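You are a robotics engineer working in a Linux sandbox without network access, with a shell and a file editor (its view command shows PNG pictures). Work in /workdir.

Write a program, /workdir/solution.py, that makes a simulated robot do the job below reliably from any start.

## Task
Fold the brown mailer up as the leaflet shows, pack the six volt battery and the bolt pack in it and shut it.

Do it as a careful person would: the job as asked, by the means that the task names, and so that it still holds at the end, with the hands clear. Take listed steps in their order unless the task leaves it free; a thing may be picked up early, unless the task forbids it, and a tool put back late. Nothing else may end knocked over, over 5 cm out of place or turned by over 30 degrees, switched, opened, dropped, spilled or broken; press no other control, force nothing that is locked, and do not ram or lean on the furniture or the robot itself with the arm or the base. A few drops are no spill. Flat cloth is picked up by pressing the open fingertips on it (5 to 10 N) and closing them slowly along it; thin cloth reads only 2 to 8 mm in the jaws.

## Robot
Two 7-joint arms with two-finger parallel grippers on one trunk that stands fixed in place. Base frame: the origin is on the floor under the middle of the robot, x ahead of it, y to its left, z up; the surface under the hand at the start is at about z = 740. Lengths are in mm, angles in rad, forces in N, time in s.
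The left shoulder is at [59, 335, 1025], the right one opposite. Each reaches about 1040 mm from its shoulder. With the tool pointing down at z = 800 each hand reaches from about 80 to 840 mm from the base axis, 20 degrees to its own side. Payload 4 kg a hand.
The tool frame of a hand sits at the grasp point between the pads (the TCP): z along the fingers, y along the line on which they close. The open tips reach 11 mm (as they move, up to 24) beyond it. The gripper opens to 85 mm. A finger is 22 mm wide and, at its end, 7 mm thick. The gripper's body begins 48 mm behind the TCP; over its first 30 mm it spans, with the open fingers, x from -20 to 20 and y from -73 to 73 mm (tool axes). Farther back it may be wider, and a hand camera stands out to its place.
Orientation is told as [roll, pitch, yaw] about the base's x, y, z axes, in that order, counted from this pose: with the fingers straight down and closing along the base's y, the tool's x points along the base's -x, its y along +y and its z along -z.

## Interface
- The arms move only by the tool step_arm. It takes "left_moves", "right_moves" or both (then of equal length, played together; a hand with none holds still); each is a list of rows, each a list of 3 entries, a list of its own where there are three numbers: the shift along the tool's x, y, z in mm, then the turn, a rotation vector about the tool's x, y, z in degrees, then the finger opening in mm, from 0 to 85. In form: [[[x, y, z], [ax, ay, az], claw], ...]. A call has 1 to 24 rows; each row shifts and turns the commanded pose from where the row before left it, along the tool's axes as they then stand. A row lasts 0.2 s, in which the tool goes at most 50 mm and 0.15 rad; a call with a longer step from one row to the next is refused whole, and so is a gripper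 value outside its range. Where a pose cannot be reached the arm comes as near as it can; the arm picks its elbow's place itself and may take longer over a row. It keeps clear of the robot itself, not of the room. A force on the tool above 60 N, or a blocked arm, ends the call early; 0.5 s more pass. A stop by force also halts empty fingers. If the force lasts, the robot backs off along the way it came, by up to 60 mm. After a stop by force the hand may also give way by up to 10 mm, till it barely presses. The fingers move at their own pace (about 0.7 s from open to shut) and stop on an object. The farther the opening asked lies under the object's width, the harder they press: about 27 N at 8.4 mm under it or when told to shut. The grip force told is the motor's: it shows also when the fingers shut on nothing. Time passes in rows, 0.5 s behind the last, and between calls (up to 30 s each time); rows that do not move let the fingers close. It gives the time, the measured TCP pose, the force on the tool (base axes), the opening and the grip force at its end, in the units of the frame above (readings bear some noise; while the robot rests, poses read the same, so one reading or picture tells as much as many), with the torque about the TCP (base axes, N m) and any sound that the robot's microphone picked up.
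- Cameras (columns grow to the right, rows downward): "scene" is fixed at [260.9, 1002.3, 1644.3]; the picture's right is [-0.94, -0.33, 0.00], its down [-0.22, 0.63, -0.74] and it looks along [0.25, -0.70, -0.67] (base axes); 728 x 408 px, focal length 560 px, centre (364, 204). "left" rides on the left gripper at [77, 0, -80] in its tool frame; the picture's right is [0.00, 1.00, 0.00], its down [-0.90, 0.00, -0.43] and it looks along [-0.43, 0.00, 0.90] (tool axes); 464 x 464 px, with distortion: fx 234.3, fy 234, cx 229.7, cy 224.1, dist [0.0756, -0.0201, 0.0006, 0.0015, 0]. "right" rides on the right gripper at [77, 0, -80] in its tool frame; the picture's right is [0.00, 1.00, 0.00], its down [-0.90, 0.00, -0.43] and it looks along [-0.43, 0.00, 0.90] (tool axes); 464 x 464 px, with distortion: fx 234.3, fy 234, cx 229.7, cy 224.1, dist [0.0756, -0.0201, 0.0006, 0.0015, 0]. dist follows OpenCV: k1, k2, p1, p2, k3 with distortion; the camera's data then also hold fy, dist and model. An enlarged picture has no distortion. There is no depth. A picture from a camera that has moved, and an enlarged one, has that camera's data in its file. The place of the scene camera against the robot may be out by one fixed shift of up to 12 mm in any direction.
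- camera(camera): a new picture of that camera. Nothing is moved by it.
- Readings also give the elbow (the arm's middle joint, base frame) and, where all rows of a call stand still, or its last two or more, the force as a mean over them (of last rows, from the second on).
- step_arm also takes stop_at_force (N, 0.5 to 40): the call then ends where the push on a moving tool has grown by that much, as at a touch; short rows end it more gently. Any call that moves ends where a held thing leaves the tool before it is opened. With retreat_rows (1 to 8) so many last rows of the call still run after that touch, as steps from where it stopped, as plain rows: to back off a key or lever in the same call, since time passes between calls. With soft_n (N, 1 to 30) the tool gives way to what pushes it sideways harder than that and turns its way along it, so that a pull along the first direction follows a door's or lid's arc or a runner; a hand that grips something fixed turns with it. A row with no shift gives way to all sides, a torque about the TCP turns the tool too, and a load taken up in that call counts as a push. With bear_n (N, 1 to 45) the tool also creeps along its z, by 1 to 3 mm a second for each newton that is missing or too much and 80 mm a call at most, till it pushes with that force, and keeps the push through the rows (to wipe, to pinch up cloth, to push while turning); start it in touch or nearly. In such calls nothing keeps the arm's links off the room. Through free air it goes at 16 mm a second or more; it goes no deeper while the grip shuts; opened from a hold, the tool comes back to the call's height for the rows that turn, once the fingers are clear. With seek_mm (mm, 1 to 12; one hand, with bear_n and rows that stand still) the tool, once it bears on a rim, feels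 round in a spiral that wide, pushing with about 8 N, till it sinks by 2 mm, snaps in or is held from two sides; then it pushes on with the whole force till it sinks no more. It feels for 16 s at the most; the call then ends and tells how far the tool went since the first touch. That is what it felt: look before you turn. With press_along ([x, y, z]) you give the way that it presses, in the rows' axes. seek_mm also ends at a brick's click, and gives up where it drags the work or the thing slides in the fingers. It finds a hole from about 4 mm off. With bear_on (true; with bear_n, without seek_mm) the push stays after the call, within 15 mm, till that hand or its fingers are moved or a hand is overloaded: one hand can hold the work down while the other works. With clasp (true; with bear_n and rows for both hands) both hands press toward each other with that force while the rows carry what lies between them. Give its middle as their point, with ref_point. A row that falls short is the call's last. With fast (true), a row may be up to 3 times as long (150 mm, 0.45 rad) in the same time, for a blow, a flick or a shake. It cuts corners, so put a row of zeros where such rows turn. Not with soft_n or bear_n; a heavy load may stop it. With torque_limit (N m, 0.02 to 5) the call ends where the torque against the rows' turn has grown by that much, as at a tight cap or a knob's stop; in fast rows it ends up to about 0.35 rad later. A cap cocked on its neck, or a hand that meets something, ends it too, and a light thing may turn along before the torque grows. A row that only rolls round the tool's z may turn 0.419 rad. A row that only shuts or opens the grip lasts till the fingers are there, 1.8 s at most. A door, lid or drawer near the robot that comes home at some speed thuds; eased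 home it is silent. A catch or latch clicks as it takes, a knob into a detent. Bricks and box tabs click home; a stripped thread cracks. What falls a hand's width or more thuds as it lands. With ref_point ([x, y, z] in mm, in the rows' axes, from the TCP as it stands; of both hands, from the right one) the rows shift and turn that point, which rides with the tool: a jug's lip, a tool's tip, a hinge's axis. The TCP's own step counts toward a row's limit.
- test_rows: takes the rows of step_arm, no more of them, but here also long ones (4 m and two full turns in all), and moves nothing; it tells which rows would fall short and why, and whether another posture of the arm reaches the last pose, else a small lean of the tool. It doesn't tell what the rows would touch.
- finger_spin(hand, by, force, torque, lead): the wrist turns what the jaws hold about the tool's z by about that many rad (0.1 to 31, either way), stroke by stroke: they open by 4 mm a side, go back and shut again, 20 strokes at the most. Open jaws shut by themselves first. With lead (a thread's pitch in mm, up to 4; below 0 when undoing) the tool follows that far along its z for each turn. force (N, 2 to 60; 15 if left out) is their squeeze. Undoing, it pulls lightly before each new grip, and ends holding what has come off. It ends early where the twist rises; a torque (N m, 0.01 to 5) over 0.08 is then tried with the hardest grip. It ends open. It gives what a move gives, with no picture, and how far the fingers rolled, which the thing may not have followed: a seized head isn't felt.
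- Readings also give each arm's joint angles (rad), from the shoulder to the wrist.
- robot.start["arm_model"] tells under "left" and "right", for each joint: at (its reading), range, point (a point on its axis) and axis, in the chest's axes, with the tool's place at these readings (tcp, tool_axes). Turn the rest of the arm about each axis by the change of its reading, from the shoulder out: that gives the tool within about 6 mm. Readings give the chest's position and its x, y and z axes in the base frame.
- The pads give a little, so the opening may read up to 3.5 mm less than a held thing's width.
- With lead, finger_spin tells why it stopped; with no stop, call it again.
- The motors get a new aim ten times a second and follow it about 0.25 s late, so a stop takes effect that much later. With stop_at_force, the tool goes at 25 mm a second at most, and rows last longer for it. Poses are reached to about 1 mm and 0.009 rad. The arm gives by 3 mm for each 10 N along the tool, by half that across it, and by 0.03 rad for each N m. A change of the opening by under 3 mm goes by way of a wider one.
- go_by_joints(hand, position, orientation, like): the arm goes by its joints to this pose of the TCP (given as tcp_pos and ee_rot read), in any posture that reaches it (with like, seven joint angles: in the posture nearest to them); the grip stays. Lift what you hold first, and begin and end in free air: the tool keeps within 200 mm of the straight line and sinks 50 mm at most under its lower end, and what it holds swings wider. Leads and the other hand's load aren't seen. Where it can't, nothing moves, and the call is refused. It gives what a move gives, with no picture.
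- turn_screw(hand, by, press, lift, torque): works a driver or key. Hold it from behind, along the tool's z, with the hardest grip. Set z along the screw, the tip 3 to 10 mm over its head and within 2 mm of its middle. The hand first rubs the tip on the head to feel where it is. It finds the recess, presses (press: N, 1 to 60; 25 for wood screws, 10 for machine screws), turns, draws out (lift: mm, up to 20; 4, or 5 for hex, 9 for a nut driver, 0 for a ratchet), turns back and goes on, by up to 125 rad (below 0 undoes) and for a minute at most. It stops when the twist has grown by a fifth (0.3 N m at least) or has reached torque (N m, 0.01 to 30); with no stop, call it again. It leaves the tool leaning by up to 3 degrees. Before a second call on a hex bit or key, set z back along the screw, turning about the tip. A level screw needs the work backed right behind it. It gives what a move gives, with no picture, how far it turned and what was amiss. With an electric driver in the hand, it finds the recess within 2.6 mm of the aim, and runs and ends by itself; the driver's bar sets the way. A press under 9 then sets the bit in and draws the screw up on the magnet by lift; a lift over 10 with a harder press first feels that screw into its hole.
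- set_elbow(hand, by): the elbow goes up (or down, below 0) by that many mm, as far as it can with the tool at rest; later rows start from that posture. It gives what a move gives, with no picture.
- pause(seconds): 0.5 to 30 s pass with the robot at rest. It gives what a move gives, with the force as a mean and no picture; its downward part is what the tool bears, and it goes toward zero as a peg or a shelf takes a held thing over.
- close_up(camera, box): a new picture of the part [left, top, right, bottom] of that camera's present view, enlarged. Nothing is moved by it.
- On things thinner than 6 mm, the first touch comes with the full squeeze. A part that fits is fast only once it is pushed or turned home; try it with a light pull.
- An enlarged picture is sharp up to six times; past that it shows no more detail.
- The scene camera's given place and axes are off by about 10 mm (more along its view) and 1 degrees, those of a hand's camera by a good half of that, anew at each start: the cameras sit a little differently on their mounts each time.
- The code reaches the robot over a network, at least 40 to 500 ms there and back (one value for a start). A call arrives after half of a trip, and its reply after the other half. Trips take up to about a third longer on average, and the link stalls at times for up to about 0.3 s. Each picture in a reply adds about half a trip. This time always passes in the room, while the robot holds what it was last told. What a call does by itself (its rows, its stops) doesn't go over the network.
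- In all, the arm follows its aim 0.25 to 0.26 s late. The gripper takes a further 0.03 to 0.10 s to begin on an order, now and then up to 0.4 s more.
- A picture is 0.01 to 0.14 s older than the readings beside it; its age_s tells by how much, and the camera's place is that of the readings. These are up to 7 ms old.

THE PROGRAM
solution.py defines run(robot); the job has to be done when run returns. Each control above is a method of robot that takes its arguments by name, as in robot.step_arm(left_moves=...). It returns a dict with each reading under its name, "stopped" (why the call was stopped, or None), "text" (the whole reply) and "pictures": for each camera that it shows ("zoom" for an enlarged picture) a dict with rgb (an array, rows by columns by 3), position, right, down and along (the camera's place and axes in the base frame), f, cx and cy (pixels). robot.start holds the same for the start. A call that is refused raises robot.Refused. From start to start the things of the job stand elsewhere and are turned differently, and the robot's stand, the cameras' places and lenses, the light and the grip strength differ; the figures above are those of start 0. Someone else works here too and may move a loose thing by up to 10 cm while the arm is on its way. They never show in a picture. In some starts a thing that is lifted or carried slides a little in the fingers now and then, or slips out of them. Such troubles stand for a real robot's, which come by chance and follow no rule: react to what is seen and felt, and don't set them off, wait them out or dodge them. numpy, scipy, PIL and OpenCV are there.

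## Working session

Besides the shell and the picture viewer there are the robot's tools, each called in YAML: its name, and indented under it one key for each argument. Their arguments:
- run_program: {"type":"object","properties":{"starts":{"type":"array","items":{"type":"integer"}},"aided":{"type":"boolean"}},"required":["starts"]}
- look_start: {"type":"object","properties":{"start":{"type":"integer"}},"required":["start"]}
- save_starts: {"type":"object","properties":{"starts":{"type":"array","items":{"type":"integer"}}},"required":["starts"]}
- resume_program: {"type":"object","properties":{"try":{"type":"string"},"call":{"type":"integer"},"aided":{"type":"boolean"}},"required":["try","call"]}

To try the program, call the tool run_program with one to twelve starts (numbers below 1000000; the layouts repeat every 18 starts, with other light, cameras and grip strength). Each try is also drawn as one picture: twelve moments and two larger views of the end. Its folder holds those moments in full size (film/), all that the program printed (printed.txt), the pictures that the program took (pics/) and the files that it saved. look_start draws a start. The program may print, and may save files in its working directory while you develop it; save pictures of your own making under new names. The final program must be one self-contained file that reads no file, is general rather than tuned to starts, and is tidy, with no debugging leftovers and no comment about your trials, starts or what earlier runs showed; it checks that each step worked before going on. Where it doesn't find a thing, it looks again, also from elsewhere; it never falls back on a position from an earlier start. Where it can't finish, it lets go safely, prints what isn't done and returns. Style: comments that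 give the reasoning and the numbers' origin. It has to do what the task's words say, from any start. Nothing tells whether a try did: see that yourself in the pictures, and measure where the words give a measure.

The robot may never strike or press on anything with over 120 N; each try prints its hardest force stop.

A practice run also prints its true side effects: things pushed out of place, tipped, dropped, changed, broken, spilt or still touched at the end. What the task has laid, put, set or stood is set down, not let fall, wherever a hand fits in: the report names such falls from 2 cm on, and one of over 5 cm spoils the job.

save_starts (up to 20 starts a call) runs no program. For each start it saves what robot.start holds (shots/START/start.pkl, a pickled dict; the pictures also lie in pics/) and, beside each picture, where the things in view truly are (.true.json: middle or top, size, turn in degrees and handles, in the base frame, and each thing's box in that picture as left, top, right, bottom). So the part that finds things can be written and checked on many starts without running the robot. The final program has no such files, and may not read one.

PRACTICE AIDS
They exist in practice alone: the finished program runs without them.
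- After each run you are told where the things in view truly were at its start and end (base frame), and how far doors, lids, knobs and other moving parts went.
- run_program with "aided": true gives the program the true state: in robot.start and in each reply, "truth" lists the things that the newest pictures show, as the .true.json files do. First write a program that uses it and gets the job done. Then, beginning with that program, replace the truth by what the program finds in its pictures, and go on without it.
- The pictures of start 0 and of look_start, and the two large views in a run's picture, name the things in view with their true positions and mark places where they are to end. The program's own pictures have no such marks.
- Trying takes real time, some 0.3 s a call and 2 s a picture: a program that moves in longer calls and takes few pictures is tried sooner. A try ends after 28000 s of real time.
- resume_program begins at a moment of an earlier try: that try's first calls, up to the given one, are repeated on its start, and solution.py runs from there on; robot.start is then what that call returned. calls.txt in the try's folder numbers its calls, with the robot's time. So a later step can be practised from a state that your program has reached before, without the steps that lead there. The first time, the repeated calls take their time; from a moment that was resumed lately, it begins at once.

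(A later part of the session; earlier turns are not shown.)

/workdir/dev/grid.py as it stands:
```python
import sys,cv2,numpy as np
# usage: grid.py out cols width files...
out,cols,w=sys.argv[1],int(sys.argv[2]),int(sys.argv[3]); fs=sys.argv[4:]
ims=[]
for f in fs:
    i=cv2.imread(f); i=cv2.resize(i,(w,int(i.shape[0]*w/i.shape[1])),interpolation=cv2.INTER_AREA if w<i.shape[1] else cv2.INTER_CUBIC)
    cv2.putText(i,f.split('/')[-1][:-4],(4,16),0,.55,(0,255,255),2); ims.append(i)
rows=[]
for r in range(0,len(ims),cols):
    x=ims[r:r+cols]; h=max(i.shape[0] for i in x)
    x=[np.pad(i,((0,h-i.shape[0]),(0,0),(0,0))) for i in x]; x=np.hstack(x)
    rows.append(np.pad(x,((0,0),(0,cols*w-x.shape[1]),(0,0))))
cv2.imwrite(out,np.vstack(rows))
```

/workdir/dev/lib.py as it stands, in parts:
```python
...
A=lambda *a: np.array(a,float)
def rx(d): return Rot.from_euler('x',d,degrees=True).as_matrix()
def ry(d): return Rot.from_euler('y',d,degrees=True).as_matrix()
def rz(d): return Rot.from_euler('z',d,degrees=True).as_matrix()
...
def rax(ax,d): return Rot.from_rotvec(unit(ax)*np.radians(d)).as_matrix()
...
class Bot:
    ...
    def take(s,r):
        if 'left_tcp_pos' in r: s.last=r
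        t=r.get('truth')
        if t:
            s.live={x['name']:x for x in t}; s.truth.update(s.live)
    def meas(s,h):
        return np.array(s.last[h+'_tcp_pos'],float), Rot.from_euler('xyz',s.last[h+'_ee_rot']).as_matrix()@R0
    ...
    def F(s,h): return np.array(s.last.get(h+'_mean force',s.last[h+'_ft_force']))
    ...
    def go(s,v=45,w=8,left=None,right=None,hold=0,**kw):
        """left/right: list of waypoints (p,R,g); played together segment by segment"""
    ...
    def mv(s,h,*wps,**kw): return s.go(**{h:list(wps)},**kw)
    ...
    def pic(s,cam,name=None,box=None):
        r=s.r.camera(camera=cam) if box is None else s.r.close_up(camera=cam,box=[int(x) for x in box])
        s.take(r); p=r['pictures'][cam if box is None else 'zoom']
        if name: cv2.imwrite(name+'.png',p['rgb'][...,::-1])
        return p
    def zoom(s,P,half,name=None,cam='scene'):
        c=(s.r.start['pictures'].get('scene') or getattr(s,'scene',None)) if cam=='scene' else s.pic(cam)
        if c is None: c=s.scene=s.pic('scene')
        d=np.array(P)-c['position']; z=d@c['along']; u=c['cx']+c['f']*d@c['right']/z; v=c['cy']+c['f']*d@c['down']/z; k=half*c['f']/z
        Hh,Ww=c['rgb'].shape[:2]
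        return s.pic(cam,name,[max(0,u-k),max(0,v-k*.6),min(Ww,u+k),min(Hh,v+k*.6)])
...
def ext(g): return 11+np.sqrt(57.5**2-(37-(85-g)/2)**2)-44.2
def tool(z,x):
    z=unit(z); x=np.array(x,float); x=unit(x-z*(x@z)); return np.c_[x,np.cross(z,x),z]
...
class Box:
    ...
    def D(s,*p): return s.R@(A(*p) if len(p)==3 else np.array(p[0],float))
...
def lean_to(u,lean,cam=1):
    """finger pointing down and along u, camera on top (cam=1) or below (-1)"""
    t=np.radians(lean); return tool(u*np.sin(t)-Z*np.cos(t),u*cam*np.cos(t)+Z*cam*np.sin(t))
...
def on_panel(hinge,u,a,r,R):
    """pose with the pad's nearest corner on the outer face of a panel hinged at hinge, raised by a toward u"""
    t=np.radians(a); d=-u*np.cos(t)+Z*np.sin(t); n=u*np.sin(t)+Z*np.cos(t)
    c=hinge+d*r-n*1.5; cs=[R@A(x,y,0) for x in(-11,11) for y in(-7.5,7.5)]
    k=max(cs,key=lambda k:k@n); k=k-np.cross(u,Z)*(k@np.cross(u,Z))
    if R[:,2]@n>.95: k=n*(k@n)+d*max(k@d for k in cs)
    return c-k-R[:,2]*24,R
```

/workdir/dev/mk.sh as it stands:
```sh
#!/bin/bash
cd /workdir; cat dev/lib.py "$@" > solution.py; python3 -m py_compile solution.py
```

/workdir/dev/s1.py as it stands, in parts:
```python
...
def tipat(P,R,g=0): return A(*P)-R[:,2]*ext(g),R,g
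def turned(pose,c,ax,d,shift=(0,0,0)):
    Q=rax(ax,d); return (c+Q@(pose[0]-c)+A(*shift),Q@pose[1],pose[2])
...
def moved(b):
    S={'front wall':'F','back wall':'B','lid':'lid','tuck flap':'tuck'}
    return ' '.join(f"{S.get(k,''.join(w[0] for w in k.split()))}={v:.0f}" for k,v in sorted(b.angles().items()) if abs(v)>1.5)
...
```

resume_program:
  try: "014_start14"
  call: 15
  aided: true

```text
start 14: the program ran to its end; ended at 102 s after 31 calls; force stops 0; side effects: none; picture: runs/018_start14/film.png
truly, at the start (base frame, mm): brown mailer middle [422.0, 74.0, 741.0], turned -173.0 degrees; six volt battery middle [314.0, 368.0, 752.0], turned 53.0 degrees; brown mailer inside top [422.0, 70.0, 743.0], turned -173.0 degrees; bolt pack middle [382.0, -329.0, 749.0], turned -57.0 degrees; brown mailer left lid wing middle [549.0, -86.0, 741.0], turned to 0.0 degrees (shut 90.0, open 0.0); brown mailer left front ear middle [525.0, 174.0, 741.0], turned to -0.0 degrees (shut 90.0, open 0.0); brown mailer lid middle [443.0, -99.0, 741.0], turned to -0.0 degrees (shut 90.0, open 0.0); brown mailer tuck flap middle [452.0, -181.0, 741.0], turned to -0.0 degrees (shut 90.0, open 0.0); brown mailer front wall middle [411.0, 161.0, 741.0], turned to 0.0 degrees (shut 90.0, open 0.0); brown mailer left back ear middle [545.0, 2.0, 741.0], turned to 0.0 degrees (shut 90.0, open 0.0); brown mailer back wall middle [432.0, -13.0, 741.0], turned to -0.0 degrees (shut 90.0, open 0.0); brown mailer left outer wall middle [548.0, 89.0, 741.0], turned to -0.0 degrees (shut 90.0, open 0.0); brown mailer left wall top middle [585.0, 94.0, 741.0], turned to 0.0 degrees (shut 90.0, open 0.0); brown mailer right lid wing middle [336.0, -112.0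, 741.0], turned to 0.0 degrees (shut 90.0, open 0.0); brown mailer left inner wall middle [622.0, 98.0, 741.0], turned to 0.0 degrees (shut 90.0, open 0.0); brown mailer right front ear middle [298.0, 147.0, 741.0], turned to -0.0 degrees (shut 90.0, open 0.0)
truly, at the end (base frame, mm): brown mailer middle [419.0, 85.0, 741.0], turned -176.0 degrees; six volt battery middle [314.0, 368.0, 752.0], turned 53.0 degrees; brown mailer inside top [419.0, 81.0, 743.0], turned -176.0 degrees; bolt pack middle [382.0, -329.0, 749.0], turned -57.0 degrees; brown mailer left inner wall middle [620.0, 99.0, 742.0], turned to 0.7 degrees (shut 90.0, open 0.0); brown mailer left wall top middle [584.0, 96.0, 742.0], turned to -0.8 degrees (shut 90.0, open 0.0); brown mailer left outer wall middle [546.0, 94.0, 742.0], turned to 0.1 degrees (shut 90.0, open 0.0); brown mailer left back ear middle [535.0, 31.0, 774.0], turned to -20.3 degrees (shut 90.0, open 0.0); brown mailer left front ear middle [528.0, 159.0, 772.0], turned to -7.2 degrees (shut 90.0, open 0.0); leaflet middle [761.0, 90.0, 873.0], turned -95.0 degrees; brown mailer left lid wing middle [529.0, 40.0, 862.0], turned to 0.1 degrees (shut 90.0, open 0.0); brown mailer back wall middle [423.0, 31.0, 776.0], turned to 90.4 degrees (shut 90.0, open 0.0); brown mailer lid middle [423.0, 32.0, 862.0], turned to 0.5 degrees (shut 90.0, open 0.0); brown mailer front wall middle [415.0, 149.0, 774.0], turned to 72.0 degrees (shut 90.0, open 0.0); brown mailer tuck flap middle [423.0, 34.0, 945.0], turned to 0.1 degrees (shut 90.0, open 0.0); brown mailer right back ear middle [311.0, 15.0, 774.0], turned to -20.3 degrees (shut 90.0, open 0.0)
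truly, parts that move: brown mailer left lid wing turns from 90 (shut) to 0 (open) degrees: 0 at the start, 0 to 0.1 on the way, 0.1 at the end; brown mailer left front ear turns from 90 (shut) to 0 (open) degrees: -0 at the start, -10 to -0 on the way, -7.2 at the end; brown mailer lid turns from 90 (shut) to 0 (open) degrees: -0 at the start, -0 to 10 on the way, 0.5 at the end; brown mailer tuck flap turns from 90 (shut) to 0 (open) degrees: -0 at the start, -0 to 0.1 on the way, 0.1 at the end; brown mailer front wall turns from 90 (shut) to 0 (open) degrees: 0 at the start, 0 to 89.9 on the way, 72 at the end; brown mailer left back ear turns from 90 (shut) to 0 (open) degrees: 0 at the start, -40.3 to 0.1 on the way, -20.3 at the end; brown mailer back wall turns from 90 (shut) to 0 (open) degrees: -0 at the start, -0.3 to 151.1 on the way, 90.4 at the end; brown mailer left outer wall turns from 90 (shut) to 0 (open) degrees: -0 at the start, -3.5 to 2.4 on the way, 0.1 at the end
M(422.4,74.3,-173.1)
F=44 lfe=-10 rfe=-10 [453.0, -172.0, 876.0]
F=72 lfe=-7 rfe=-8
F=72 lfe=-7 rfe=-8 {'name': 'brown mailer', 'centre': [420.0, 78.0, 758.0], 'size': [186.0, 108.0, 3.0], 'yaw': -174.0, 'tilt': 17, 'foot_top_z': [740.0, 775.0]}
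pressed | l p[621.9  97.4 755.8] e[0. 0. 0.] a0.0 F[-8.9  1.4 25.4] g77.6 | r p[ 492.6 -147.3  813.1] e[-0.8  0.2  0.3] a0.2 F[ 0.6 -0.4 -1.7] g0.0
M(421.3,82.9,-175.4) B=15 F=72 lfe=-7 liw=7 low=-4 lwt=6 lid=9 rfe=-8
35 [ 0.3 -2.  -0.8] [-11.7   1.1  35.6] B=20 F=72 lfe=-7 liw=9 lwt=8 lid=10 rfe=-8 M(424.5,82.8,-175.3)
50 [-1.  -0.8 -0.7] [-11.4   3.   34.9] B=38 F=72 lfe=-7 liw=6 low=2 lwt=6 lid=9 rfe=-8 M(421.9,82.7,-175.3)
65 [-1.4 -2.4 -0.5] [-10.9   2.   34. ] B=63 F=72 lfe=-7 low=2 lid=7 rfe=-8 M(418.4,82.3,-175.4)
80 [ 1.6 -2.   0.5] [-11.6   2.7  35.3] B=80 F=72 lfe=-7 lid=4 rfe=-8 M(418.2,82.3,-175.4)
90 [-0.1 -1.4  2.4] [-10.5   2.   34.7] B=94 F=72 lfe=-7 rfe=-8 M(418.2,82.3,-175.4)
105 [ 1.8 -2.2  1. ] [-11.6   2.9  35.5] B=107 F=72 lfe=-7 low=-2 rfe=-8 M(418.6,82.3,-175.4)
120 [ 0.5 -4.6  0.4] [-11.2   2.1  35.5] B=119 F=72 lfe=-7 rfe=-8 M(418.4,82.5,-175.5)
130 [-0.2 -3.6  1.4] [-12.1   2.1  34.5] B=128 F=72 lfe=-7 rfe=-8 M(418.6,82.5,-175.5)
140 [ 0.1 -5.6  1.5] [-11.    2.1  34.5] B=137 F=72 lbe=-2 lfe=-7 rbe=-2 rfe=-8 M(419.0,84.1,-175.9)
147 [-0.1 -7.2  8. ] [-10.8   2.4  34.8] B=140 F=72 lbe=-5 lfe=-7 rbe=-5 rfe=-8 M(419.0,84.4,-175.9)
153 [ -0.7 -10.4  11.4] [-10.7   3.5  34.6] B=143 F=72 lbe=-11 lfe=-7 rbe=-11 rfe=-8 M(419.0,84.6,-175.9)
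158 [  1.  -11.3  15.9] [-10.5   2.7  35. ] B=145 F=72 lbe=-17 lfe=-7 rbe=-17 rfe=-8 M(419.0,84.6,-175.9)
B=151 F=72 lbe=-40 lfe=-7 rbe=-40 rfe=-8 M(419.0,84.9,-176.0) [ 2.5 -5.   7.8]
B=90 F=72 lbe=-20 lfe=-7 rbe=-20 rfe=-8
STOP stopped in row 3 (left hand): the held thing left the tool; the commanded pose is now the 
B=90 F=72 lbe=-20 lfe=-7 rbe=-20 rfe=-8 M(419.0,84.9,-176.0)
```

```bash
cd /workdir; cat > dev/chk.py <<'EOF'
import sys; sys.path.insert(0,'/workdir/dev')
from lib import *
from scipy.spatial import cKDTree
def grid_box(x0,x1,y0,y1,z0,z1,st=4):
    g=[np.linspace(a,b,max(2,int(abs(b-a)/st)+1)) for a,b in((x0,x1),(y0,y1),(z0,z1))]
    P=np.stack(np.meshgrid(*g,indexing='ij'),-1); m=np.ones(P.shape[:3],bool); m[1:-1,1:-1,1:-1]=False
    return P[m]
def caps(a,b,r,w):
    o=[]
    for t in np.linspace(0,1,10):
        c=a+(b-a)*t
        for q in np.linspace(0,2*np.pi,10,endpoint=False):
            for x in np.linspace(-w,w,7): o.append((x,c[0]+r*np.cos(q),c[1]+r*np.sin(q)))
    return np.array(o)
_G={}
def gripper(g):
    g=round(g)
    if g in _G: return _G[g]
    e=ext(g); F=A(g/2+7.8,e-44.5); Q=F+A(18,-6.5); S=A(12.7,-77); D=A(30.6,-83.5); K=D+(Q-(S+A(17.9,-6.5)))*0
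    ph=np.radians(39-46*g/85); K=D+31.7*A(np.cos(ph),np.sin(ph))
    parts={}
    for s in(1,-1):
        m=A(1,s,1); n='+' if s>0 else '-'
        parts['pad'+n]=grid_box(-11,11,g/2,g/2+7.5,e-37.5,e,2.5)*m
        parts['link'+n]=np.r_[caps(F,Q,6,13.5),caps(Q,K,6,13.5),caps(D,K,8,13.5),caps(S,F,6,19.5)]*m
    parts['palm']=grid_box(-20,20,-25,25,-78,-48)
    parts['body']=grid_box(-38,38,-42,42,-200,-72,6)
    parts['block']=grid_box(-53,-30,-22,22,-100,-65)
    parts['cam']=grid_box(62,92,-14,14,-97,-66)
    parts['vis']=grid_box(30,79,-42,42,-150,-115,6)
    parts['wrist']=grid_box(-42,42,-42,42,-350,-200,10)
    _G[g]=parts; return parts
def panels(a):
    """name -> (polygon in flat frame, 4x4)"""
    def hinge(T,p,ax,d):
        H=np.eye(4); Q=rax(ax,d); p=A(p[0],p[1],1.5); H[:3,:3]=Q; H[:3,3]=p-Q@p; return T@H
    I=np.eye(4); o={}; rect=lambda x0,x1,y0,y1:[(x0,y0),(x1,y0),(x1,y1),(x0,y1)]
    o['base']=(rect(-93.3,93.3,-54,54),I)
    TF=hinge(I,(0,-54),(-1,0,0),a.get('F',0)); TB=hinge(I,(0,54),(1,0,0),a.get('B',0))
    TL=hinge(TB,(0,122),(1,0,0),a.get('lid',0)); TT=hinge(TL,(0,227),(1,0,0),a.get('tuck',0))
    o['F']=(rect(-90,90,-122,-54),TF); o['B']=(rect(-90,90,54,122),TB); o['lid']=(rect(-83,83,122,227),TL)
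    o['tuck']=([(-78,227),(78,227),(78,266),(71.6,281.6),(56,288),(-56,288),(-71.6,281.6),(-78,266)],TT)
    ear=[(90,56.5),(136.5,56.5),(140.3,60),(140.3,103),(116,118),(90,119.5)]
    wing=[(83,125),(95,127.5),(110,136),(125,150),(141.5,170),(141.5,199),(83,220)]
    for s,n in((1,'r'),(-1,'l')):
        ax=(0,-s,0); M=lambda P,k=1:[(s*x,k*y) for x,y in P]
        o[n+'fe']=(M(ear,-1),hinge(TF,(s*90,0),ax,a.get(n+'fe',0))); o[n+'be']=(M(ear),hinge(TB,(s*90,0),ax,a.get(n+'be',0)))
        o[n+'lw']=(M(wing),hinge(TL,(s*82,0),ax,a.get(n+'lw',0)))
        T1=hinge(I,(s*93.3,0),ax,a.get(n+'ow',0)); T2=hinge(T1,(s*161.3,0),ax,a.get(n+'wt',0)); T3=hinge(T2,(s*168.2,0),ax,a.get(n+'iw',0))
        o[n+'ow']=(M(rect(93.3,161.3,-55.5,55.5)),T1); o[n+'wt']=(M(rect(161.3,168.2,-53,53)),T2); o[n+'iw']=(M([(168.2,-51),(234.3,-48.2),(234.3,48.2),(168.2,51)]),T3)
    return o
def sd(P,poly,T):
    q=(P-T[:3,3])@T[:3,:3]; V=np.array(poly,float); E=np.roll(V,-1,0)-V
    d=q[:,None,:2]-V; t=np.clip((d*E).sum(-1)/(E*E).sum(-1),0,1); dd=np.linalg.norm(d-t[...,None]*E,axis=-1).min(1)
    y=q[:,1:2]; c=((V[:,1]>y)!=(V[:,1]+E[:,1]>y))&(q[:,:1]<V[:,0]+(y-V[:,1])*E[:,0]/np.where(E[:,1]==0,1e-9,E[:,1]))
    dd=np.where(c.sum(1)%2==1,0,dd); dz=np.maximum(abs(q[:,2]-1.5)-1.5,0)
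    return np.hypot(dd,dz)
def check(pose,a,lim=8,other=None):
    p,R,g=pose; out={}
    G={k:v@R.T+p for k,v in gripper(g).items()}
    for n,(poly,T) in panels(a).items():
        for k,P in G.items():
            d=sd(P,poly,T).min()
            if d<lim: out[f'{k}/{n}']=round(d,1)
    for k,P in G.items():
        if P[:,2].min()<lim: out[k+'/table']=round(P[:,2].min(),1)
    if other:
        O=np.concatenate(list(gripper(other[2]).values()))@other[1].T+other[0]
        out['other']=round(cKDTree(O).query(np.concatenate(list(G.values())))[0].min())
    return ' '.join(f'{k}={v}' for k,v in out.items())
def hand(az,lean,cam):
    """hand leaning toward azimuth az (deg, where the wrist is), camera toward azimuth cam"""
    t=np.radians(lean); back=rz(az)@A(np.sin(t),0,np.cos(t)); return tool(-back,rz(cam)@A(1,0,0))
def corner_on(c,n,R,g=0,z=None):
    """closed tip face placed so that its corner farthest along n is in the plane through c"""
    cs=[R@A(x,y,0) for x in(-11,11) for y in(-7.5,7.5)]; k=max(k@n for k in cs)
    return c-n*k-R[:,2]*24,R,g
EOF
cat > tmp/t1.py <<'EOF'
import sys; sys.path.insert(0,'/workdir/dev')
from chk import *
hold=(A(-55,-54,33)-hand(180,20,180)[:,2]*24,hand(180,20,180),3)
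for sy,nm,path in((1,'rbe',[(-40,0,55),(-20,0,55),(0,0,55),(20,-5,55),(40,-15,55),(60,-25,50),(80,-35,45),(100,-45,38),(120,-55,30),(140,-65,25),(160,-70,25),(170,-70,25)]),(-1,'rfe',[(a,0,10) for a in(-30,0,30,60,90,120,140,160,170)])):
  for a,az,lean in path:
    t=np.radians(a); d=A(np.cos(t),-sy*np.sin(t),0); n=A(-np.sin(t),-sy*np.cos(t),0)
    R=hand(az,lean,az-90 if sy>0 and 0 else -90 if sy<0 else az-90)
    pose=corner_on(A(90,54*sy,22)+d*36-n*1.5,n,R)
    print(nm,a,check(pose,{'F':90,'B':85,'rfe':-8 if sy>0 else a,'rbe':a if sy>0 else 85},10,hold))
EOF
python3 tmp/t1.py
```

```text
rbe -40 pad+/rbe=0.0 link+/rbe=7.9 pad-/rbe=0.0 link+/rlw=7.5 other=193
rbe -20 pad+/rbe=0.0 link+/rbe=8.4 pad-/rbe=0.0 other=196
rbe 0 pad+/rbe=0.0 pad-/rbe=0.0 other=194
rbe 20 pad+/rbe=0.0 pad-/rbe=0.0 other=190
rbe 40 pad+/rbe=0.0 pad-/rbe=0.5 other=181
rbe 60 pad+/rbe=0.0 pad-/rbe=1.9 other=169
rbe 80 pad+/rbe=0.0 pad-/rbe=3.4 other=142
rbe 100 link-/rfe=9.2 pad+/rbe=0.3 pad-/rbe=5.1 other=104
rbe 120 link-/rfe=0.0 pad+/rbe=1.0 pad-/rbe=6.7 other=67
rbe 140 link-/F=0.0 link-/rfe=0.6 pad+/rbe=1.5 pad-/rbe=7.8 other=37
rbe 160 link-/F=1.0 link+/lid=5.0 link-/rfe=4.1 pad+/rbe=1.9 pad-/rbe=8.4 other=21
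rbe 170 link-/F=1.5 pad+/B=6.6 link+/lid=1.1 link-/rfe=6.9 pad+/rbe=2.0 pad-/rbe=8.4 other=18
rfe -30 pad+/rfe=0.4 link+/rfe=0.0 pad-/rfe=0.0 link-/rfe=2.5 other=104
rfe 0 pad+/rfe=0.0 link+/rfe=0.5 pad-/rfe=0.0 link-/rfe=6.4 other=116
rfe 30 pad+/rfe=0.0 link+/rfe=3.5 pad-/rfe=3.7 other=118
rfe 60 pad+/rfe=0.0 link+/rfe=3.4 pad-/rfe=6.4 other=109
rfe 90 pad+/rfe=0.0 link+/rfe=0.0 pad-/rfe=7.4 other=89
rfe 120 pad+/rfe=0.0 link+/rfe=0.0 pad-/rfe=6.4 link-/rbe=6.8 other=74
rfe 140 pad+/rfe=0.0 link+/rfe=0.0 pad-/rfe=4.7 link-/rfe=4.3 other=62
rfe 160 link+/F=4.8 link-/F=4.8 pad+/rfe=0.0 link+/rfe=0.5 pad-/rfe=2.5 link-/rfe=0.0 other=52
rfe 170 pad+/F=7.2 link+/F=0.0 pad-/F=7.2 link-/F=0.0 pad+/rfe=0.0 link+/rfe=0.0 pad-/rfe=1.3 link-/rfe=0.4 other=48
```

```bash
cd /workdir; cat > tmp/t1.py <<'EOF'
import sys; sys.path.insert(0,'/workdir/dev')
from chk import *
hold=(A(-55,-54,33)-hand(180,20,180)[:,2]*24,hand(180,20,180),3)
V=tool(-Z,(0,-1,0))
for sy,nm,z,path in((1,'rbe',20,[(-45,55,-10),(-20,55,-5),(0,55,0),(20,55,5),(40,55,10),(60,50,20),(80,42,27),(100,32,30),(120,22,30),(140,12,30),(160,5,30),(170,5,30)]),(-1,'rfe',32,[(-45,15,10),(-20,15,10),(0,15,10),(30,20,5),(60,20,0),(90,20,0),(120,15,-5),(140,10,-8),(160,5,-10),(170,5,-10)])):
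  for a,xl,fl in path:
    t=np.radians(a); d=A(np.cos(t),-sy*np.sin(t),0); n=A(-np.sin(t),-sy*np.cos(t),0)
    R=rx(fl)@ry(xl)@V
    pose=corner_on(A(90,54*sy,z)+d*35-n*1.5,n,R)
    print(nm,a,check(pose,{'F':90,'B':88,'rfe':-8 if sy>0 else a,'rbe':a if sy>0 else 85},12,hold))
EOF
python3 tmp/t1.py
```

```text
rbe -45 pad+/rbe=0.0 link+/rbe=5.5 pad-/rbe=0.0 other=191
rbe -20 pad+/rbe=0.0 link+/rbe=6.8 pad-/rbe=0.0 other=195
rbe 0 pad+/rbe=0.0 link+/rbe=10.5 pad-/rbe=0.0 pad-/row=10.8 other=194
rbe 20 pad+/rbe=0.0 pad-/rbe=1.4 pad-/row=9.9 other=190
rbe 40 pad+/rbe=0.0 pad-/rbe=3.1 pad-/row=9.0 link-/riw=11.7 other=182
rbe 60 pad+/rbe=0.0 pad-/rbe=4.9 pad-/row=7.8 pad-/table=10.8 other=170
rbe 80 pad+/rbe=0.0 pad-/rbe=5.8 pad+/row=12.0 pad-/row=7.5 pad-/table=10.5 other=152
rbe 100 pad+/base=11.5 pad-/base=9.9 cam/rfe=11.7 pad+/rbe=0.1 pad-/rbe=6.0 pad+/row=11.5 pad-/row=8.0 pad-/table=11.0 other=122
rbe 120 pad+/base=11.5 pad-/base=9.0 pad+/rbe=0.4 pad-/rbe=5.7 pad-/row=9.8 other=94
rbe 140 pad+/base=11.5 pad-/base=10.1 pad+/rbe=0.6 pad-/rbe=4.7 other=69
rbe 160 pad+/base=11.5 pad-/base=10.9 pad+/rbe=0.8 pad-/rbe=3.0 other=55
rbe 170 pad+/base=11.5 pad-/base=10.9 cam/F=6.2 pad+/B=7.5 pad-/B=7.2 pad+/rbe=0.8 pad-/rbe=1.8 other=54
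rfe -45 pad+/rfe=3.6 link+/rfe=9.0 pad-/rfe=0.0 link-/rfe=11.1 other=103
rfe -20 pad+/rfe=2.8 link+/rfe=10.8 pad-/rfe=0.0 other=115
rfe 0 pad+/rfe=0.3 pad-/rfe=0.0 other=122
rfe 30 pad+/rfe=0.0 pad-/rfe=3.3 other=133
rfe 60 pad+/rfe=0.0 pad-/rfe=6.1 other=125
rfe 90 pad+/rfe=0.0 link+/rfe=11.8 pad-/rfe=7.0 other=105
rfe 120 pad+/rfe=0.0 link+/rfe=8.8 pad-/rfe=6.2 pad+/rbe=10.3 pad-/rbe=9.8 block/rlw=11.1 other=82
rfe 140 block/lid=8.1 pad+/rfe=0.0 link+/rfe=8.5 pad-/rfe=4.6 link-/rfe=11.6 block/rlw=8.3 other=62
rfe 160 link-/F=11.5 pad+/rfe=0.0 link+/rfe=10.9 pad-/rfe=2.4 link-/rfe=8.2 other=44
rfe 170 pad+/F=6.9 link+/F=6.9 pad-/F=6.8 link-/F=5.9 pad+/rfe=0.0 pad-/rfe=1.2 link-/rfe=6.9 other=39
```

```bash
cd /workdir; cat >> dev/s1.py <<'EOF'
V=tool(-Z,(0,-1,0))
MX=np.diag([-1.,1,1]); MY=np.diag([1.,-1,1])
def side(M,s,p,R,g=None):
    if s<0: p=MX@p; R=MX@R@MY
    return M.P(p),M.R@R,g
def corner_on(c,n,R,g=0):
    cs=[R@A(x,y,0) for x in(-11,11) for y in(-7.5,7.5)]; k=max(k@n for k in cs)
    return c-n*k-R[:,2]*24,R,g
class Fr(Box):
    def __init__(s,o,yaw): s.o=A(o[0],o[1],740); s.yaw=yaw; s.R=rz(yaw)
HOLD=ry(20)@tool(-Z,X)
def pinch(b,h,M,s):
    b.mv(h,side(M,s,*tipat((60,-62,120),HOLD,50)),side(M,s,*tipat((55,-58,36),HOLD,50)),side(M,s,*tipat((55,-54,36),HOLD,50))); b.mv(h,(None,None,0))
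def turn(b):
    M=Box(b); b.go(left=[(b.cmd['left'][0]+Z*30,None,50)],right=[(A(450,-330,900),lean_to(A(0,1,0),40))])
    pinch(b,'left',M,-1); b.pic('scene'); print(Box(b),moved(b))
    M=Box(b); g0=tuple(b.cmd['left']); d=(-90-M.yaw)%360
    b.mv('left',*[turned(g0,M.o,Z,a,(0,-M.o[1]*a/d,1)) for a in np.linspace(0,d,14)],v=25)
    b.mv('left',turned(g0,M.o,Z,d,(470-M.o[0],-M.o[1],0)),v=25); b.pic('scene','turned'); print(Box(b),moved(b))
EAR={1:(20,[(-45,55,-10),(-20,55,-5),(0,55,0),(20,55,5),(40,55,10),(60,50,20),(80,42,27),(100,32,30),(120,22,30),(140,12,30),(155,5,30),(168,5,30)]),
    -1:(32,[(-45,15,10),(-20,15,10),(0,15,10),(30,20,5),(60,20,0),(90,20,0),(120,15,-5),(140,10,-8),(152,5,-10),(162,5,-10)])}
def earpose(sy,z,a,xl,fl,r=35):
    t=np.radians(a); d=A(np.cos(t),-sy*np.sin(t),0); n=A(-np.sin(t),-sy*np.cos(t),0)
    return corner_on(A(90,54*sy,z)+d*r-n*1.5,n,rx(fl)@ry(xl)@V)
def ears(b,h,s):
    M=Box(b)
    for sy in (1,-1):
        z,path=EAR[sy]; P=[earpose(sy,z,*q) for q in path]; p,R,g=P[0]
        b.mv(h,side(M,s,p-R[:,2]*110,R,0),side(M,s,*P[0]),*[side(M,s,*q) for q in P[1:]],v=20); print(sy,moved(b),b.F(h)); b.pic('scene',f'ear{s}{sy}')
        b.take(b.r.pause(seconds=8)); print(moved(b))
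        p,R,g=P[-1]; q=A(35,0,p[2]+5)
        b.mv(h,side(M,s,q,R),side(M,s,q+A(0,-20,110),V)); print(moved(b),Box(b))
def straddle(phi,zL=32,bb=42,xL=95.5):
    t=np.radians(phi); C=A(90-bb*np.sin(t)-4*np.cos(t)*-1*0,0,70+bb*np.cos(t))+4.5*A(np.cos(t),0,np.sin(t)); L=A(xL,0,zL)
    g=np.linalg.norm(C-L); R=ry(np.degrees(np.arctan2(C[2]-L[2],L[0]-C[0])))@V
    return tipat((C+L)/2,R,min(g,85))
def wall(b,h,o,s):
    M=Box(b); R=ry(55)@V; g0=tuple(b.cmd[o])
    b.mv(h,side(M,s,*tipat((200,0,150),R)),side(M,s,*tipat((265,0,60),R)),side(M,s,*tipat((255,0,14),R)))
    b.mv(o,turned(g0,M.P(-93*s,0,0),M.D(0,-s,0),11)); print(moved(b),[v['centre'] for k,v in b.live.items() if 'inner' in k])
    b.mv(h,side(M,s,*tipat((212,0,14),R)))
    hg=A(93.3,0,1.5)
    b.go(**{h:[side(M,s,*on_panel(hg,-X,22,120,R))],o:[g0]})
    b.mv(o,(None,),hold=4,bear_n=12,bear_on=True,press_along=(b.cmd[o][1].T@-Z).tolist()); print(moved(b),Box(b))
    for a,r,l in [(35,120,55),(50,115,60),(65,90,65),(78,55,70),(90,40,70)]:
        b.mv(h,side(M,s,*on_panel(hg,-X,a,r,ry(l)@V)),v=20); print(a,moved(b),b.F(h))
    b.pic('scene','up')
    for ph in (30,45,60,75,90,105,120,135,150,165,180):
        b.mv(h,side(M,s,*straddle(ph)),v=20); print(ph,moved(b),b.F(h),b.last[h+'_finger_gap'],b.last.get('sound',''))
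        if ph in(90,150): b.zoom(M.P(90*s,0,40),120,f'roll{ph}')
    b.mv(h,(None,None,0)); print(moved(b),b.last['text'][-300:]); b.zoom(M.P(90*s,0,40),120,'shut')
    b.mv(h,(None,),hold=6,bear_n=30); print(moved(b),b.last['text'][-300:])
    b.mv(h,(None,None,40)); print(moved(b)); b.mv(h,(b.cmd[h][0]+Z*90,)); print(moved(b),Box(b)); b.zoom(M.P(90*s,0,40),120,'done')
EOF
cat > dev/r.py <<'EOF'
def run(robot):
    b=Bot(robot); b.pic('scene'); turn(b); ears(b,'right',1); wall(b,'right','left',1)
EOF
dev/mk.sh dev/s1.py dev/r.py
```

```text
(no output)
```

resume_program:
  try: "018_start14"
  call: 45
  aided: true

```text
start 14: the program ran to its end; ended at 183 s after 49 calls; force stops 0; side effects: post box front is still touched; picture: runs/019_start14/film.png
truly, at the start (base frame, mm): brown mailer middle [422.0, 74.0, 741.0], turned -173.0 degrees; six volt battery middle [314.0, 368.0, 752.0], turned 53.0 degrees; brown mailer inside top [422.0, 70.0, 743.0], turned -173.0 degrees; bolt pack middle [382.0, -329.0, 749.0], turned -57.0 degrees; brown mailer left lid wing middle [549.0, -86.0, 741.0], turned to 0.0 degrees (shut 90.0, open 0.0); brown mailer left front ear middle [525.0, 174.0, 741.0], turned to -0.0 degrees (shut 90.0, open 0.0); brown mailer lid middle [443.0, -99.0, 741.0], turned to -0.0 degrees (shut 90.0, open 0.0); brown mailer tuck flap middle [452.0, -181.0, 741.0], turned to -0.0 degrees (shut 90.0, open 0.0); brown mailer front wall middle [411.0, 161.0, 741.0], turned to 0.0 degrees (shut 90.0, open 0.0); brown mailer left back ear middle [545.0, 2.0, 741.0], turned to 0.0 degrees (shut 90.0, open 0.0); brown mailer back wall middle [432.0, -13.0, 741.0], turned to -0.0 degrees (shut 90.0, open 0.0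); brown mailer left outer wall middle [548.0, 89.0, 741.0], turned to -0.0 degrees (shut 90.0, open 0.0); brown mailer left wall top middle [585.0, 94.0, 741.0], turned to 0.0 degrees (shut 90.0, open 0.0); brown mailer right lid wing middle [336.0, -112.0, 741.0], turned to 0.0 degrees (shut 90.0, open 0.0); brown mailer left inner wall middle [622.0, 98.0, 741.0], turned to 0.0 degrees (shut 90.0, open 0.0); brown mailer right front ear middle [298.0, 147.0, 741.0], turned to -0.0 degrees (shut 90.0, open 0.0)
truly, at the end (base frame, mm): brown mailer middle [473.0, -2.0, 742.0], turned -90.0 degrees; six volt battery middle [314.0, 368.0, 752.0], turned 53.0 degrees; brown mailer inside top [477.0, -2.0, 743.0], turned -90.0 degrees; bolt pack middle [382.0, -329.0, 749.0], turned -57.0 degrees; brown mailer right inner wall middle [473.0, -107.0, 814.0], turned to 70.5 degrees (shut 90.0, open 0.0); brown mailer left front ear middle [415.0, 112.0, 774.0], turned to -9.2 degrees (shut 90.0, open 0.0); brown mailer front wall middle [419.0, -2.0, 775.0], turned to 89.3 degrees (shut 90.0, open 0.0); brown mailer right lid wing middle [549.0, -109.0, 860.0], turned to 0.0 degrees (shut 90.0, open 0.0); brown mailer right wall top middle [473.0, -138.0, 798.0], turned to 35.7 degrees (shut 90.0, open 0.0); brown mailer right front ear middle [443.0, -91.0, 774.0], turned to 90.0 degrees (shut 90.0, open 0.0); brown mailer right back ear middle [510.0, -93.0, 778.0], turned to 86.9 degrees (shut 90.0, open 0.0); brown mailer right outer wall middle [473.0, -116.0, 768.0], turned to 51.3 degrees (shut 90.0, open 0.0); brown mailer left outer wall middle [474.0, 126.0, 742.0], turned to 0.6 degrees (shut 90.0, open 0.0); brown mailer lid middle [549.0, -2.0, 860.0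], turned to 0.4 degrees (shut 90.0, open 0.0); brown mailer left wall top middle [474.0, 163.0, 742.0], turned to 0.5 degrees (shut 90.0, open 0.0); brown mailer back wall middle [534.0, -2.0, 775.0], turned to 79.2 degrees (shut 90.0, open 0.0)
truly, parts that move: brown mailer left lid wing turns from 90 (shut) to 0 (open) degrees: 0 at the start, 0 to 0.1 on the way, 0.1 at the end; brown mailer left front ear turns from 90 (shut) to 0 (open) degrees: -0 at the start, -10 to -0 on the way, -9.2 at the end; brown mailer lid turns from 90 (shut) to 0 (open) degrees: -0 at the start, -0 to 9.7 on the way, 0.4 at the end; brown mailer tuck flap turns from 90 (shut) to 0 (open) degrees: -0 at the start, -0 to 0.1 on the way, 0.1 at the end; brown mailer front wall turns from 90 (shut) to 0 (open) degrees: 0 at the start, 0 to 91.3 on the way, 89.3 at the end; brown mailer left back ear turns from 90 (shut) to 0 (open) degrees: 0 at the start, -33.3 to 0 on the way, -14.8 at the end; brown mailer back wall turns from 90 (shut) to 0 (open) degrees: -0 at the start, -0.3 to 149.4 on the way, 79.2 at the end; brown mailer left outer wall turns from 90 (shut) to 0 (open) degrees: -0 at the start, -2.9 to 7.9 on the way, 0.6 at the end
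 F=90 lbe=-16 lfe=-7 rbe=94 rfe=159 [ 1.5  0.4 -0.6]
B=76 F=90 lbe=-16 lfe=-7 rbe=94 rfe=158
B=76 F=90 lbe=-16 lfe=-7 rbe=94 rfe=94 M(468.8,-2.1,-90.4)
B=76 F=91 lbe=-15 lfe=-9 low=8 rbe=94 rfe=94 [[468.0, -199.0, 792.0], [472.0, 200.0, 743.0]]
B=77 F=90 lbe=-15 lfe=-9 rbe=94 rfe=94 riw=7 row=18 rwt=8 M(471.8,-1.0,-90.1)
35 B=77 F=90 lbe=-15 lfe=-9 rbe=94 rfe=94 riw=7 row=31 rwt=8 [ 0.3 -0.6 -0.8]
50 B=77 F=90 lbe=-15 lfe=-9 rbe=94 rfe=94 riw=6 row=44 rwt=7 [ 0.  -0.9 -0.5]
65 B=77 F=90 lbe=-15 lfe=-9 rbe=94 rfe=94 riw=4 row=61 rwt=5 [ 0.3 -0.4 -0.9]
78 B=77 F=90 lbe=-15 lfe=-9 rbe=94 rfe=94 row=73 [ 0.3 -2.1 -0.4]
90 B=77 F=90 lbe=-15 lfe=-9 rbe=94 rfe=94 row=89 [ 0.7 -1.6  0.2]
30 B=77 F=90 lbe=-15 lfe=-9 rbe=94 rfe=95 riw=5 row=90 rwt=6 [-0.6 -1.3  0. ] 82.7 
45 B=77 F=90 lbe=-15 lfe=-9 rbe=94 rfe=95 riw=12 row=90 rwt=22 [ 1.5 -2.7  0.6] 79.8 
60 B=77 F=90 lbe=-15 lfe=-9 rbe=94 rfe=95 riw=12 row=90 rwt=40 [ 0.9 -2.2  1.2] 76.7 
75 B=77 F=90 lbe=-15 lfe=-9 rbe=95 rfe=95 riw=10 row=90 rwt=60 [-0.7 -1.8  0.6] 70.4 
90 B=77 F=90 lbe=-15 lfe=-9 rbe=97 rfe=94 riw=15 row=90 rwt=69 [-1.4  0.5  2. ] 64.3 
105 B=77 F=90 lbe=-15 lfe=-9 rbe=96 rfe=94 riw=30 row=89 rwt=74 [-1.2 -0.8  2.9] 56.7 
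120 B=77 F=89 lbe=-15 lfe=-9 rbe=94 rfe=94 riw=51 row=90 rwt=69 [ 0.2 -0.6  2.7] 49.7 
135 B=77 F=89 lbe=-15 lfe=-9 rbe=92 rfe=94 riw=70 row=89 rwt=67 [-0.9  1.   2.2] 40.9 
150 B=77 F=89 lbe=-15 lfe=-9 rbe=89 rfe=94 riw=86 row=89 rwt=64 [0.3 1.4 3.2] 31.2 
165 B=77 F=89 lbe=-15 lfe=-9 rbe=89 rfe=91 riw=102 row=89 rwt=61 [0.8 1.4 4.7] 23.0 
180 B=78 F=89 lbe=-15 lfe=-9 rbe=90 rfe=90 riw=123 row=90 rwt=55 [ 0.3 -8.3  7.2] 21.8 
B=78 F=89 lbe=-15 lfe=-9 rbe=90 rfe=90 riw=124 row=90 rwt=54 ip_force: 30.1
right_joint angles: [0.323, 0.967, -0.7, 1.491, 0.833, 1.278, 1.852]
right_elbow: [388.1, -229.1, 1271.4]
right joints allow a turn about the tool's z of: [6.283, -1.396]
chest position: [-0.2, -0.1, 1024.8]
chest axes: [[1.0, 0.0, 0.0003], [0.0, 1.0, 0.0002], [-0.0003, -0.0002, 1.0]]
B=79 F=89 lbe=-15 lfe=-9 rbe=90 rfe=90 riw=121 row=90 rwt=58 ght_grip_force: 24.9
right_joint angles: [0.332, 0.976, -0.691, 1.485, 0.838, 1.279, 1.847]
right_elbow: [391.2, -223.3, 1265.7]
right joints allow a turn about the tool's z of: [6.283, -1.396]
chest position: [-0.8, 0.0, 1024.8]
chest axes: [[1.0, 0.0, 0.0008], [0.0, 1.0, 0.0], [-0.0008, 0.0, 1.0]]
B=79 F=89 lbe=-15 lfe=-9 rbe=90 rfe=90 riw=114 row=90 rwt=52
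B=79 F=89 lbe=-15 lfe=-9 rbe=87 rfe=90 riw=70 row=51 rwt=36 M(473.2,-1.8,-90.1)
```

```bash
cd /workdir; head -6 runs/019_start14/printed.txt | cut -c1-200; python3 dev/grid.py tmp/a.png 3 520 runs/019_start14/{turned,ear11,up,roll90,roll150,done}.png; cut -c1-60 runs/019_start14/calls.txt | sed -n 46,100p | tr '\n' ';'
```

```text
M(420.8,86.2,-176.0) B=86 F=90 lbe=-17 lfe=-7 rbe=-17 rfe=-8
M(469.3,-2.4,-90.5) B=84 F=90 lbe=-17 lfe=-7 rbe=-17 rfe=-8
1 B=77 F=90 lbe=-17 lfe=-7 rbe=156 rfe=-8 [ 0.4 -0.7 -0.1]
B=76 F=90 lbe=-17 lfe=-7 rbe=158 rfe=-8
B=76 F=90 lbe=-17 lfe=-7 rbe=94 rfe=-8 M(469.1,-2.1,-90.5)
-1 B=76 F=90 lbe=-16 lfe=-7 rbe=94 rfe=159 [ 1.5  0.4 -0.6]
46 101.6 s camera;47 103.5 s step_arm;48 105.5 s step_arm;49 107.0 s step_arm;50 107.1 s camera;51 110.6 s step_arm;52 112.0 s step_arm;53 112.1 s camera;54 118.7 s step_arm;55 121.2 s step_arm;56 121.3 s camera;57 130.0 s pause;58 132.1 s step_arm;59 137.7 s step_arm;60 138.5 s step_arm;61 138.6 s camera;62 147.3 s pause;63 148.8 s step_arm;64 152.7 s step_arm;65 153.7 s step_arm;66 154.7 s step_arm;67 155.9 s step_arm;68 157.5 s step_arm;69 158.5 s step_arm;70 159.7 s step_arm;71 160.7 s step_arm;72 161.8 s step_arm;73 162.7 s step_arm;74 162.8 s camera;75 163.9 s step_arm;76 164.7 s step_arm;77 166.1 s step_arm;78 167.4 s step_arm;79 168.4 s step_arm;80 168.5 s camera;81 168.7 s close_up;82 169.8 s step_arm;83 170.8 s step_arm;84 171.9 s step_arm;85 172.9 s step_arm;86 173.0 s close_up;87 174.1 s step_arm;88 175.8 s step_arm;89 176.7 s step_arm;90 176.8 s close_up;91 178.9 s step_arm;92 180.9 s step_arm;93 182.7 s step_arm;94 182.8 s close_up;
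```

View /workdir/tmp/a.png

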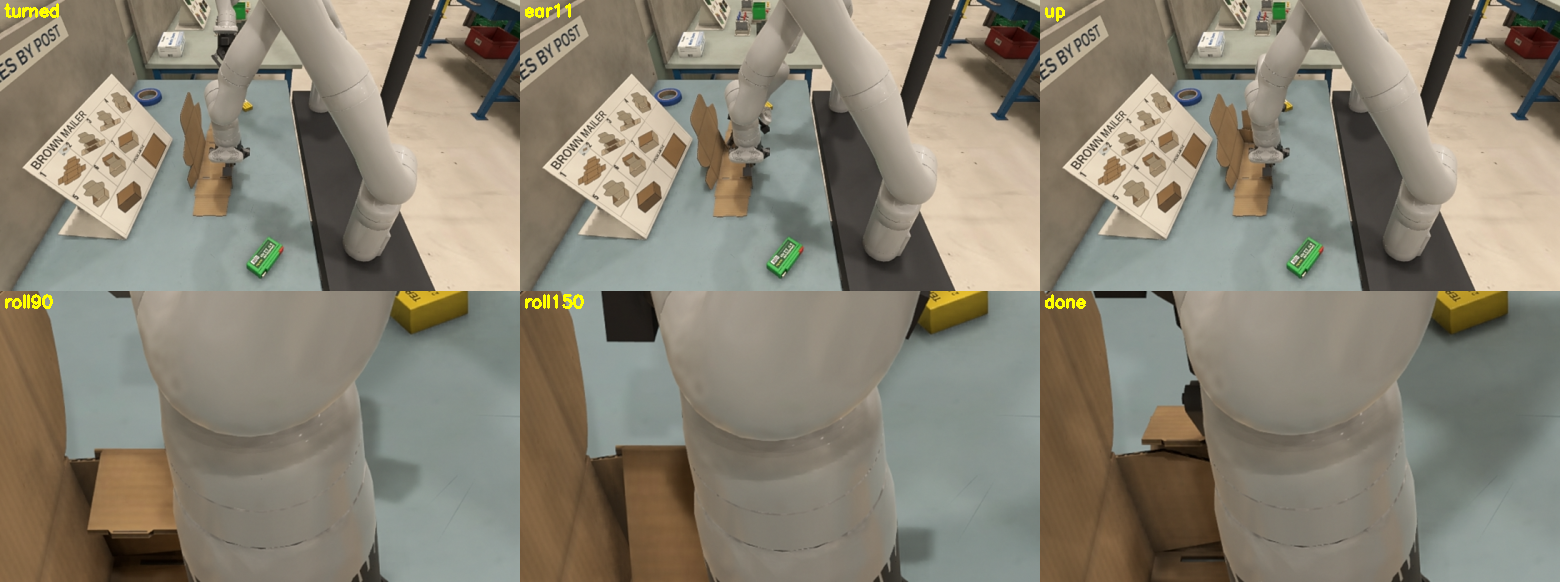

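```bash
cd /workdir; cat >> dev/s1.py <<'EOF'
def snd(b): return [l for l in b.last['text'].split('\n') if any(w in l.lower() for w in('sound','click','heard','microph'))]
def upright(b,h,s):
    M=Box(b); R=ry(55)@V
    b.mv(h,*[side(M,s,*tipat(p,R)) for p in((170,0,150),(170,125,140),(120,125,140))])
    b.mv(h,*[side(M,s,*tipat(p,R)) for p in((120,58,140),)],v=15); print(moved(b),b.F(h))
    b.mv(h,*[side(M,s,*tipat(p,R)) for p in((120,80,140),(200,80,140))]); print(moved(b))
def wall(b,h,o,s):
    M=Box(b); R=ry(55)@V; g0=tuple(b.cmd[o])
    b.mv(h,side(M,s,*tipat((200,0,150),R)),side(M,s,*tipat((265,0,60),R)),side(M,s,*tipat((255,0,14),R)))
    b.mv(o,turned(g0,M.P(-93*s,0,0),M.D(0,-s,0),11)); print(moved(b),[v['centre'] for k,v in b.live.items() if 'inner' in k])
    b.mv(h,side(M,s,*tipat((212,0,14),R)))
    hg=A(93.3,0,1.5)
    b.go(**{h:[side(M,s,*on_panel(hg,-X,22,120,R))],o:[g0]})
    b.mv(o,(None,),hold=4,bear_n=12,bear_on=True,press_along=(b.cmd[o][1].T@-Z).tolist()); print(moved(b),Box(b)); M=Box(b)
    b.mv(h,*[side(M,s,*on_panel(hg,-X,a,r,ry(l)@V)) for a,r,l in [(35,120,55),(50,115,60),(65,90,65),(78,55,70),(90,40,70)]],v=20); print(moved(b),b.F(h))
    b.mv(h,*[side(M,s,*straddle(ph)) for ph in (30,45,60,75,90,105,120,135,150)],v=20); print(moved(b),b.F(h),b.last[h+'_finger_gap'])
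    for g in(22,16,0):
        b.mv(h,side(M,s,*tipat((95-max(g,10)/2,0,32),V,g))); print(g,moved(b),b.F(h),b.last[h+'_finger_gap'],snd(b))
    b.mv(h,(None,),hold=6,bear_n=30); print(moved(b),b.meas(h)[0],snd(b))
    b.mv(h,(None,None,40)); print(moved(b)); b.mv(h,(b.cmd[h][0]+Z*90,)); print(moved(b),Box(b)); b.zoom(M.P(90*s,0,40),120,'done')
EOF
cat > dev/r.py <<'EOF'
def run(robot):
    b=Bot(robot); b.cmd['left'][2]=0; b.cmd['right'][2]=0; b.pic('scene'); upright(b,'right',1); wall(b,'right','left',1)
EOF
dev/mk.sh dev/s1.py dev/r.py
```

```text
(no output)
```

resume_program:
  try: "019_start14"
  call: 63
  aided: true

```text
start 14: the program ran to its end; ended at 177 s after 19 calls; force stops 0; side effects: post box front is still touched; post box right inner is still touched; picture: runs/020_start14/film.png
truly, at the start (base frame, mm): brown mailer middle [422.0, 74.0, 741.0], turned -173.0 degrees; six volt battery middle [314.0, 368.0, 752.0], turned 53.0 degrees; brown mailer inside top [422.0, 70.0, 743.0], turned -173.0 degrees; bolt pack middle [382.0, -329.0, 749.0], turned -57.0 degrees; brown mailer left lid wing middle [549.0, -86.0, 741.0], turned to 0.0 degrees (shut 90.0, open 0.0); brown mailer left front ear middle [525.0, 174.0, 741.0], turned to -0.0 degrees (shut 90.0, open 0.0); brown mailer lid middle [443.0, -99.0, 741.0], turned to -0.0 degrees (shut 90.0, open 0.0); brown mailer tuck flap middle [452.0, -181.0, 741.0], turned to -0.0 degrees (shut 90.0, open 0.0); brown mailer front wall middle [411.0, 161.0, 741.0], turned to 0.0 degrees (shut 90.0, open 0.0); brown mailer left back ear middle [545.0, 2.0, 741.0], turned to 0.0 degrees (shut 90.0, open 0.0); brown mailer back wall middle [432.0, -13.0, 741.0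], turned to -0.0 degrees (shut 90.0, open 0.0); brown mailer left outer wall middle [548.0, 89.0, 741.0], turned to -0.0 degrees (shut 90.0, open 0.0); brown mailer left wall top middle [585.0, 94.0, 741.0], turned to 0.0 degrees (shut 90.0, open 0.0); brown mailer right lid wing middle [336.0, -112.0, 741.0], turned to 0.0 degrees (shut 90.0, open 0.0); brown mailer left inner wall middle [622.0, 98.0, 741.0], turned to 0.0 degrees (shut 90.0, open 0.0); brown mailer right front ear middle [298.0, 147.0, 741.0], turned to -0.0 degrees (shut 90.0, open 0.0)
truly, at the end (base frame, mm): brown mailer middle [474.0, 1.0, 741.0], turned -90.0 degrees; six volt battery middle [314.0, 368.0, 752.0], turned 53.0 degrees; brown mailer inside top [478.0, 1.0, 743.0], turned -90.0 degrees; bolt pack middle [382.0, -329.0, 749.0], turned -57.0 degrees; brown mailer right inner wall middle [474.0, -81.0, 827.0], turned to 3.6 degrees (shut 90.0, open 0.0); brown mailer left front ear middle [416.0, 114.0, 774.0], turned to -8.9 degrees (shut 90.0, open 0.0); brown mailer right wall top middle [474.0, -112.0, 808.0], turned to 74.5 degrees (shut 90.0, open 0.0); brown mailer right lid wing middle [531.0, -106.0, 862.0], turned to 1.3 degrees (shut 90.0, open 0.0); brown mailer front wall middle [419.0, 1.0, 775.0], turned to 89.5 degrees (shut 90.0, open 0.0); brown mailer right outer wall middle [474.0, -104.0, 774.0], turned to 70.5 degrees (shut 90.0, open 0.0); brown mailer right front ear middle [443.0, -89.0, 774.0], turned to 89.3 degrees (shut 90.0, open 0.0); brown mailer right back ear middle [505.0, -89.0, 775.0], turned to 89.5 degrees (shut 90.0, open 0.0); brown mailer left outer wall middle [474.0, 128.0, 742.0], turned to 0.7 degrees (shut 90.0, open 0.0); brown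 mailer lid middle [532.0, 1.0, 862.0], turned to 1.0 degrees (shut 90.0, open 0.0); brown mailer left wall top middle [474.0, 166.0, 742.0], turned to 0.7 degrees (shut 90.0, open 0.0); brown mailer back wall middle [529.0, 1.0, 776.0], turned to 87.5 degrees (shut 90.0, open 0.0)
truly, parts that move: brown mailer left lid wing turns from 90 (shut) to 0 (open) degrees: 0 at the start, 0 to 0.1 on the way, 0 at the end; brown mailer left front ear turns from 90 (shut) to 0 (open) degrees: -0 at the start, -10.1 to -0 on the way, -8.9 at the end; brown mailer lid turns from 90 (shut) to 0 (open) degrees: -0 at the start, -0 to 1.6 on the way, 1 at the end; brown mailer tuck flap turns from 90 (shut) to 0 (open) degrees: -0 at the start, -0 to 0.1 on the way, 0.1 at the end; brown mailer front wall turns from 90 (shut) to 0 (open) degrees: 0 at the start, 0 to 90.1 on the way, 89.5 at the end; brown mailer left back ear turns from 90 (shut) to 0 (open) degrees: 0 at the start, -16.6 to 0 on the way, -16 at the end; brown mailer back wall turns from 90 (shut) to 0 (open) degrees: -0 at the start, -0 to 92.5 on the way, 87.5 at the end; brown mailer left outer wall turns from 90 (shut) to 0 (open) degrees: -0 at the start, -0 to 8.1 on the way, 0.7 at the end
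B=92 F=90 lbe=-16 lfe=-7 lid=2 rbe=94 rfe=96 rlw=3 [ 1.4  0.9 -0.4]
B=90 F=90 lbe=-16 lfe=-7 rbe=94 rfe=96
B=88 F=90 lbe=-16 lfe=-10 low=8 rbe=94 rfe=96 [[470.0, -197.0, 793.0], [474.0, 202.0, 742.0]]
B=88 F=90 lbe=-16 lfe=-9 rbe=93 rfe=96 riw=7 row=18 rwt=8 M(472.8,0.0,-90.1)
B=88 F=90 lbe=-16 lfe=-9 rbe=93 rfe=96 row=90 [ 0.4 -2.4  1.9]
B=88 F=90 lbe=-16 lfe=-9 rbe=90 rfe=96 riw=6 row=86 rwt=96 [-0.6 -1.9  5.8] 44.1
22 B=88 F=90 lbe=-16 lfe=-9 rbe=90 rfe=96 riw=5 row=89 rwt=98 [1.1 0.1 4.7] 37.2 []
16 B=88 F=90 lbe=-16 lfe=-9 rbe=90 rfe=96 riw=6 row=88 rwt=98 [-0.1  1.5  5.3] 36.7 []
0 B=88 F=90 lbe=-16 lfe=-9 rbe=89 rfe=96 riw=6 row=88 rwt=98 [-0.2  4.4  4.6] 36.7 []
B=88 F=90 lbe=-16 lfe=-9 rbe=90 rfe=96 riw=14 row=88 rwt=99 [473.6 -84.6 792.2] []
B=88 F=90 lbe=-16 lfe=-9 rbe=90 rfe=96 riw=6 row=88 rwt=98
B=88 F=90 lbe=-16 lfe=-9 rbe=90 rfe=96 riw=3 row=72 rwt=71 M(474.0,1.0,-90.0)
```

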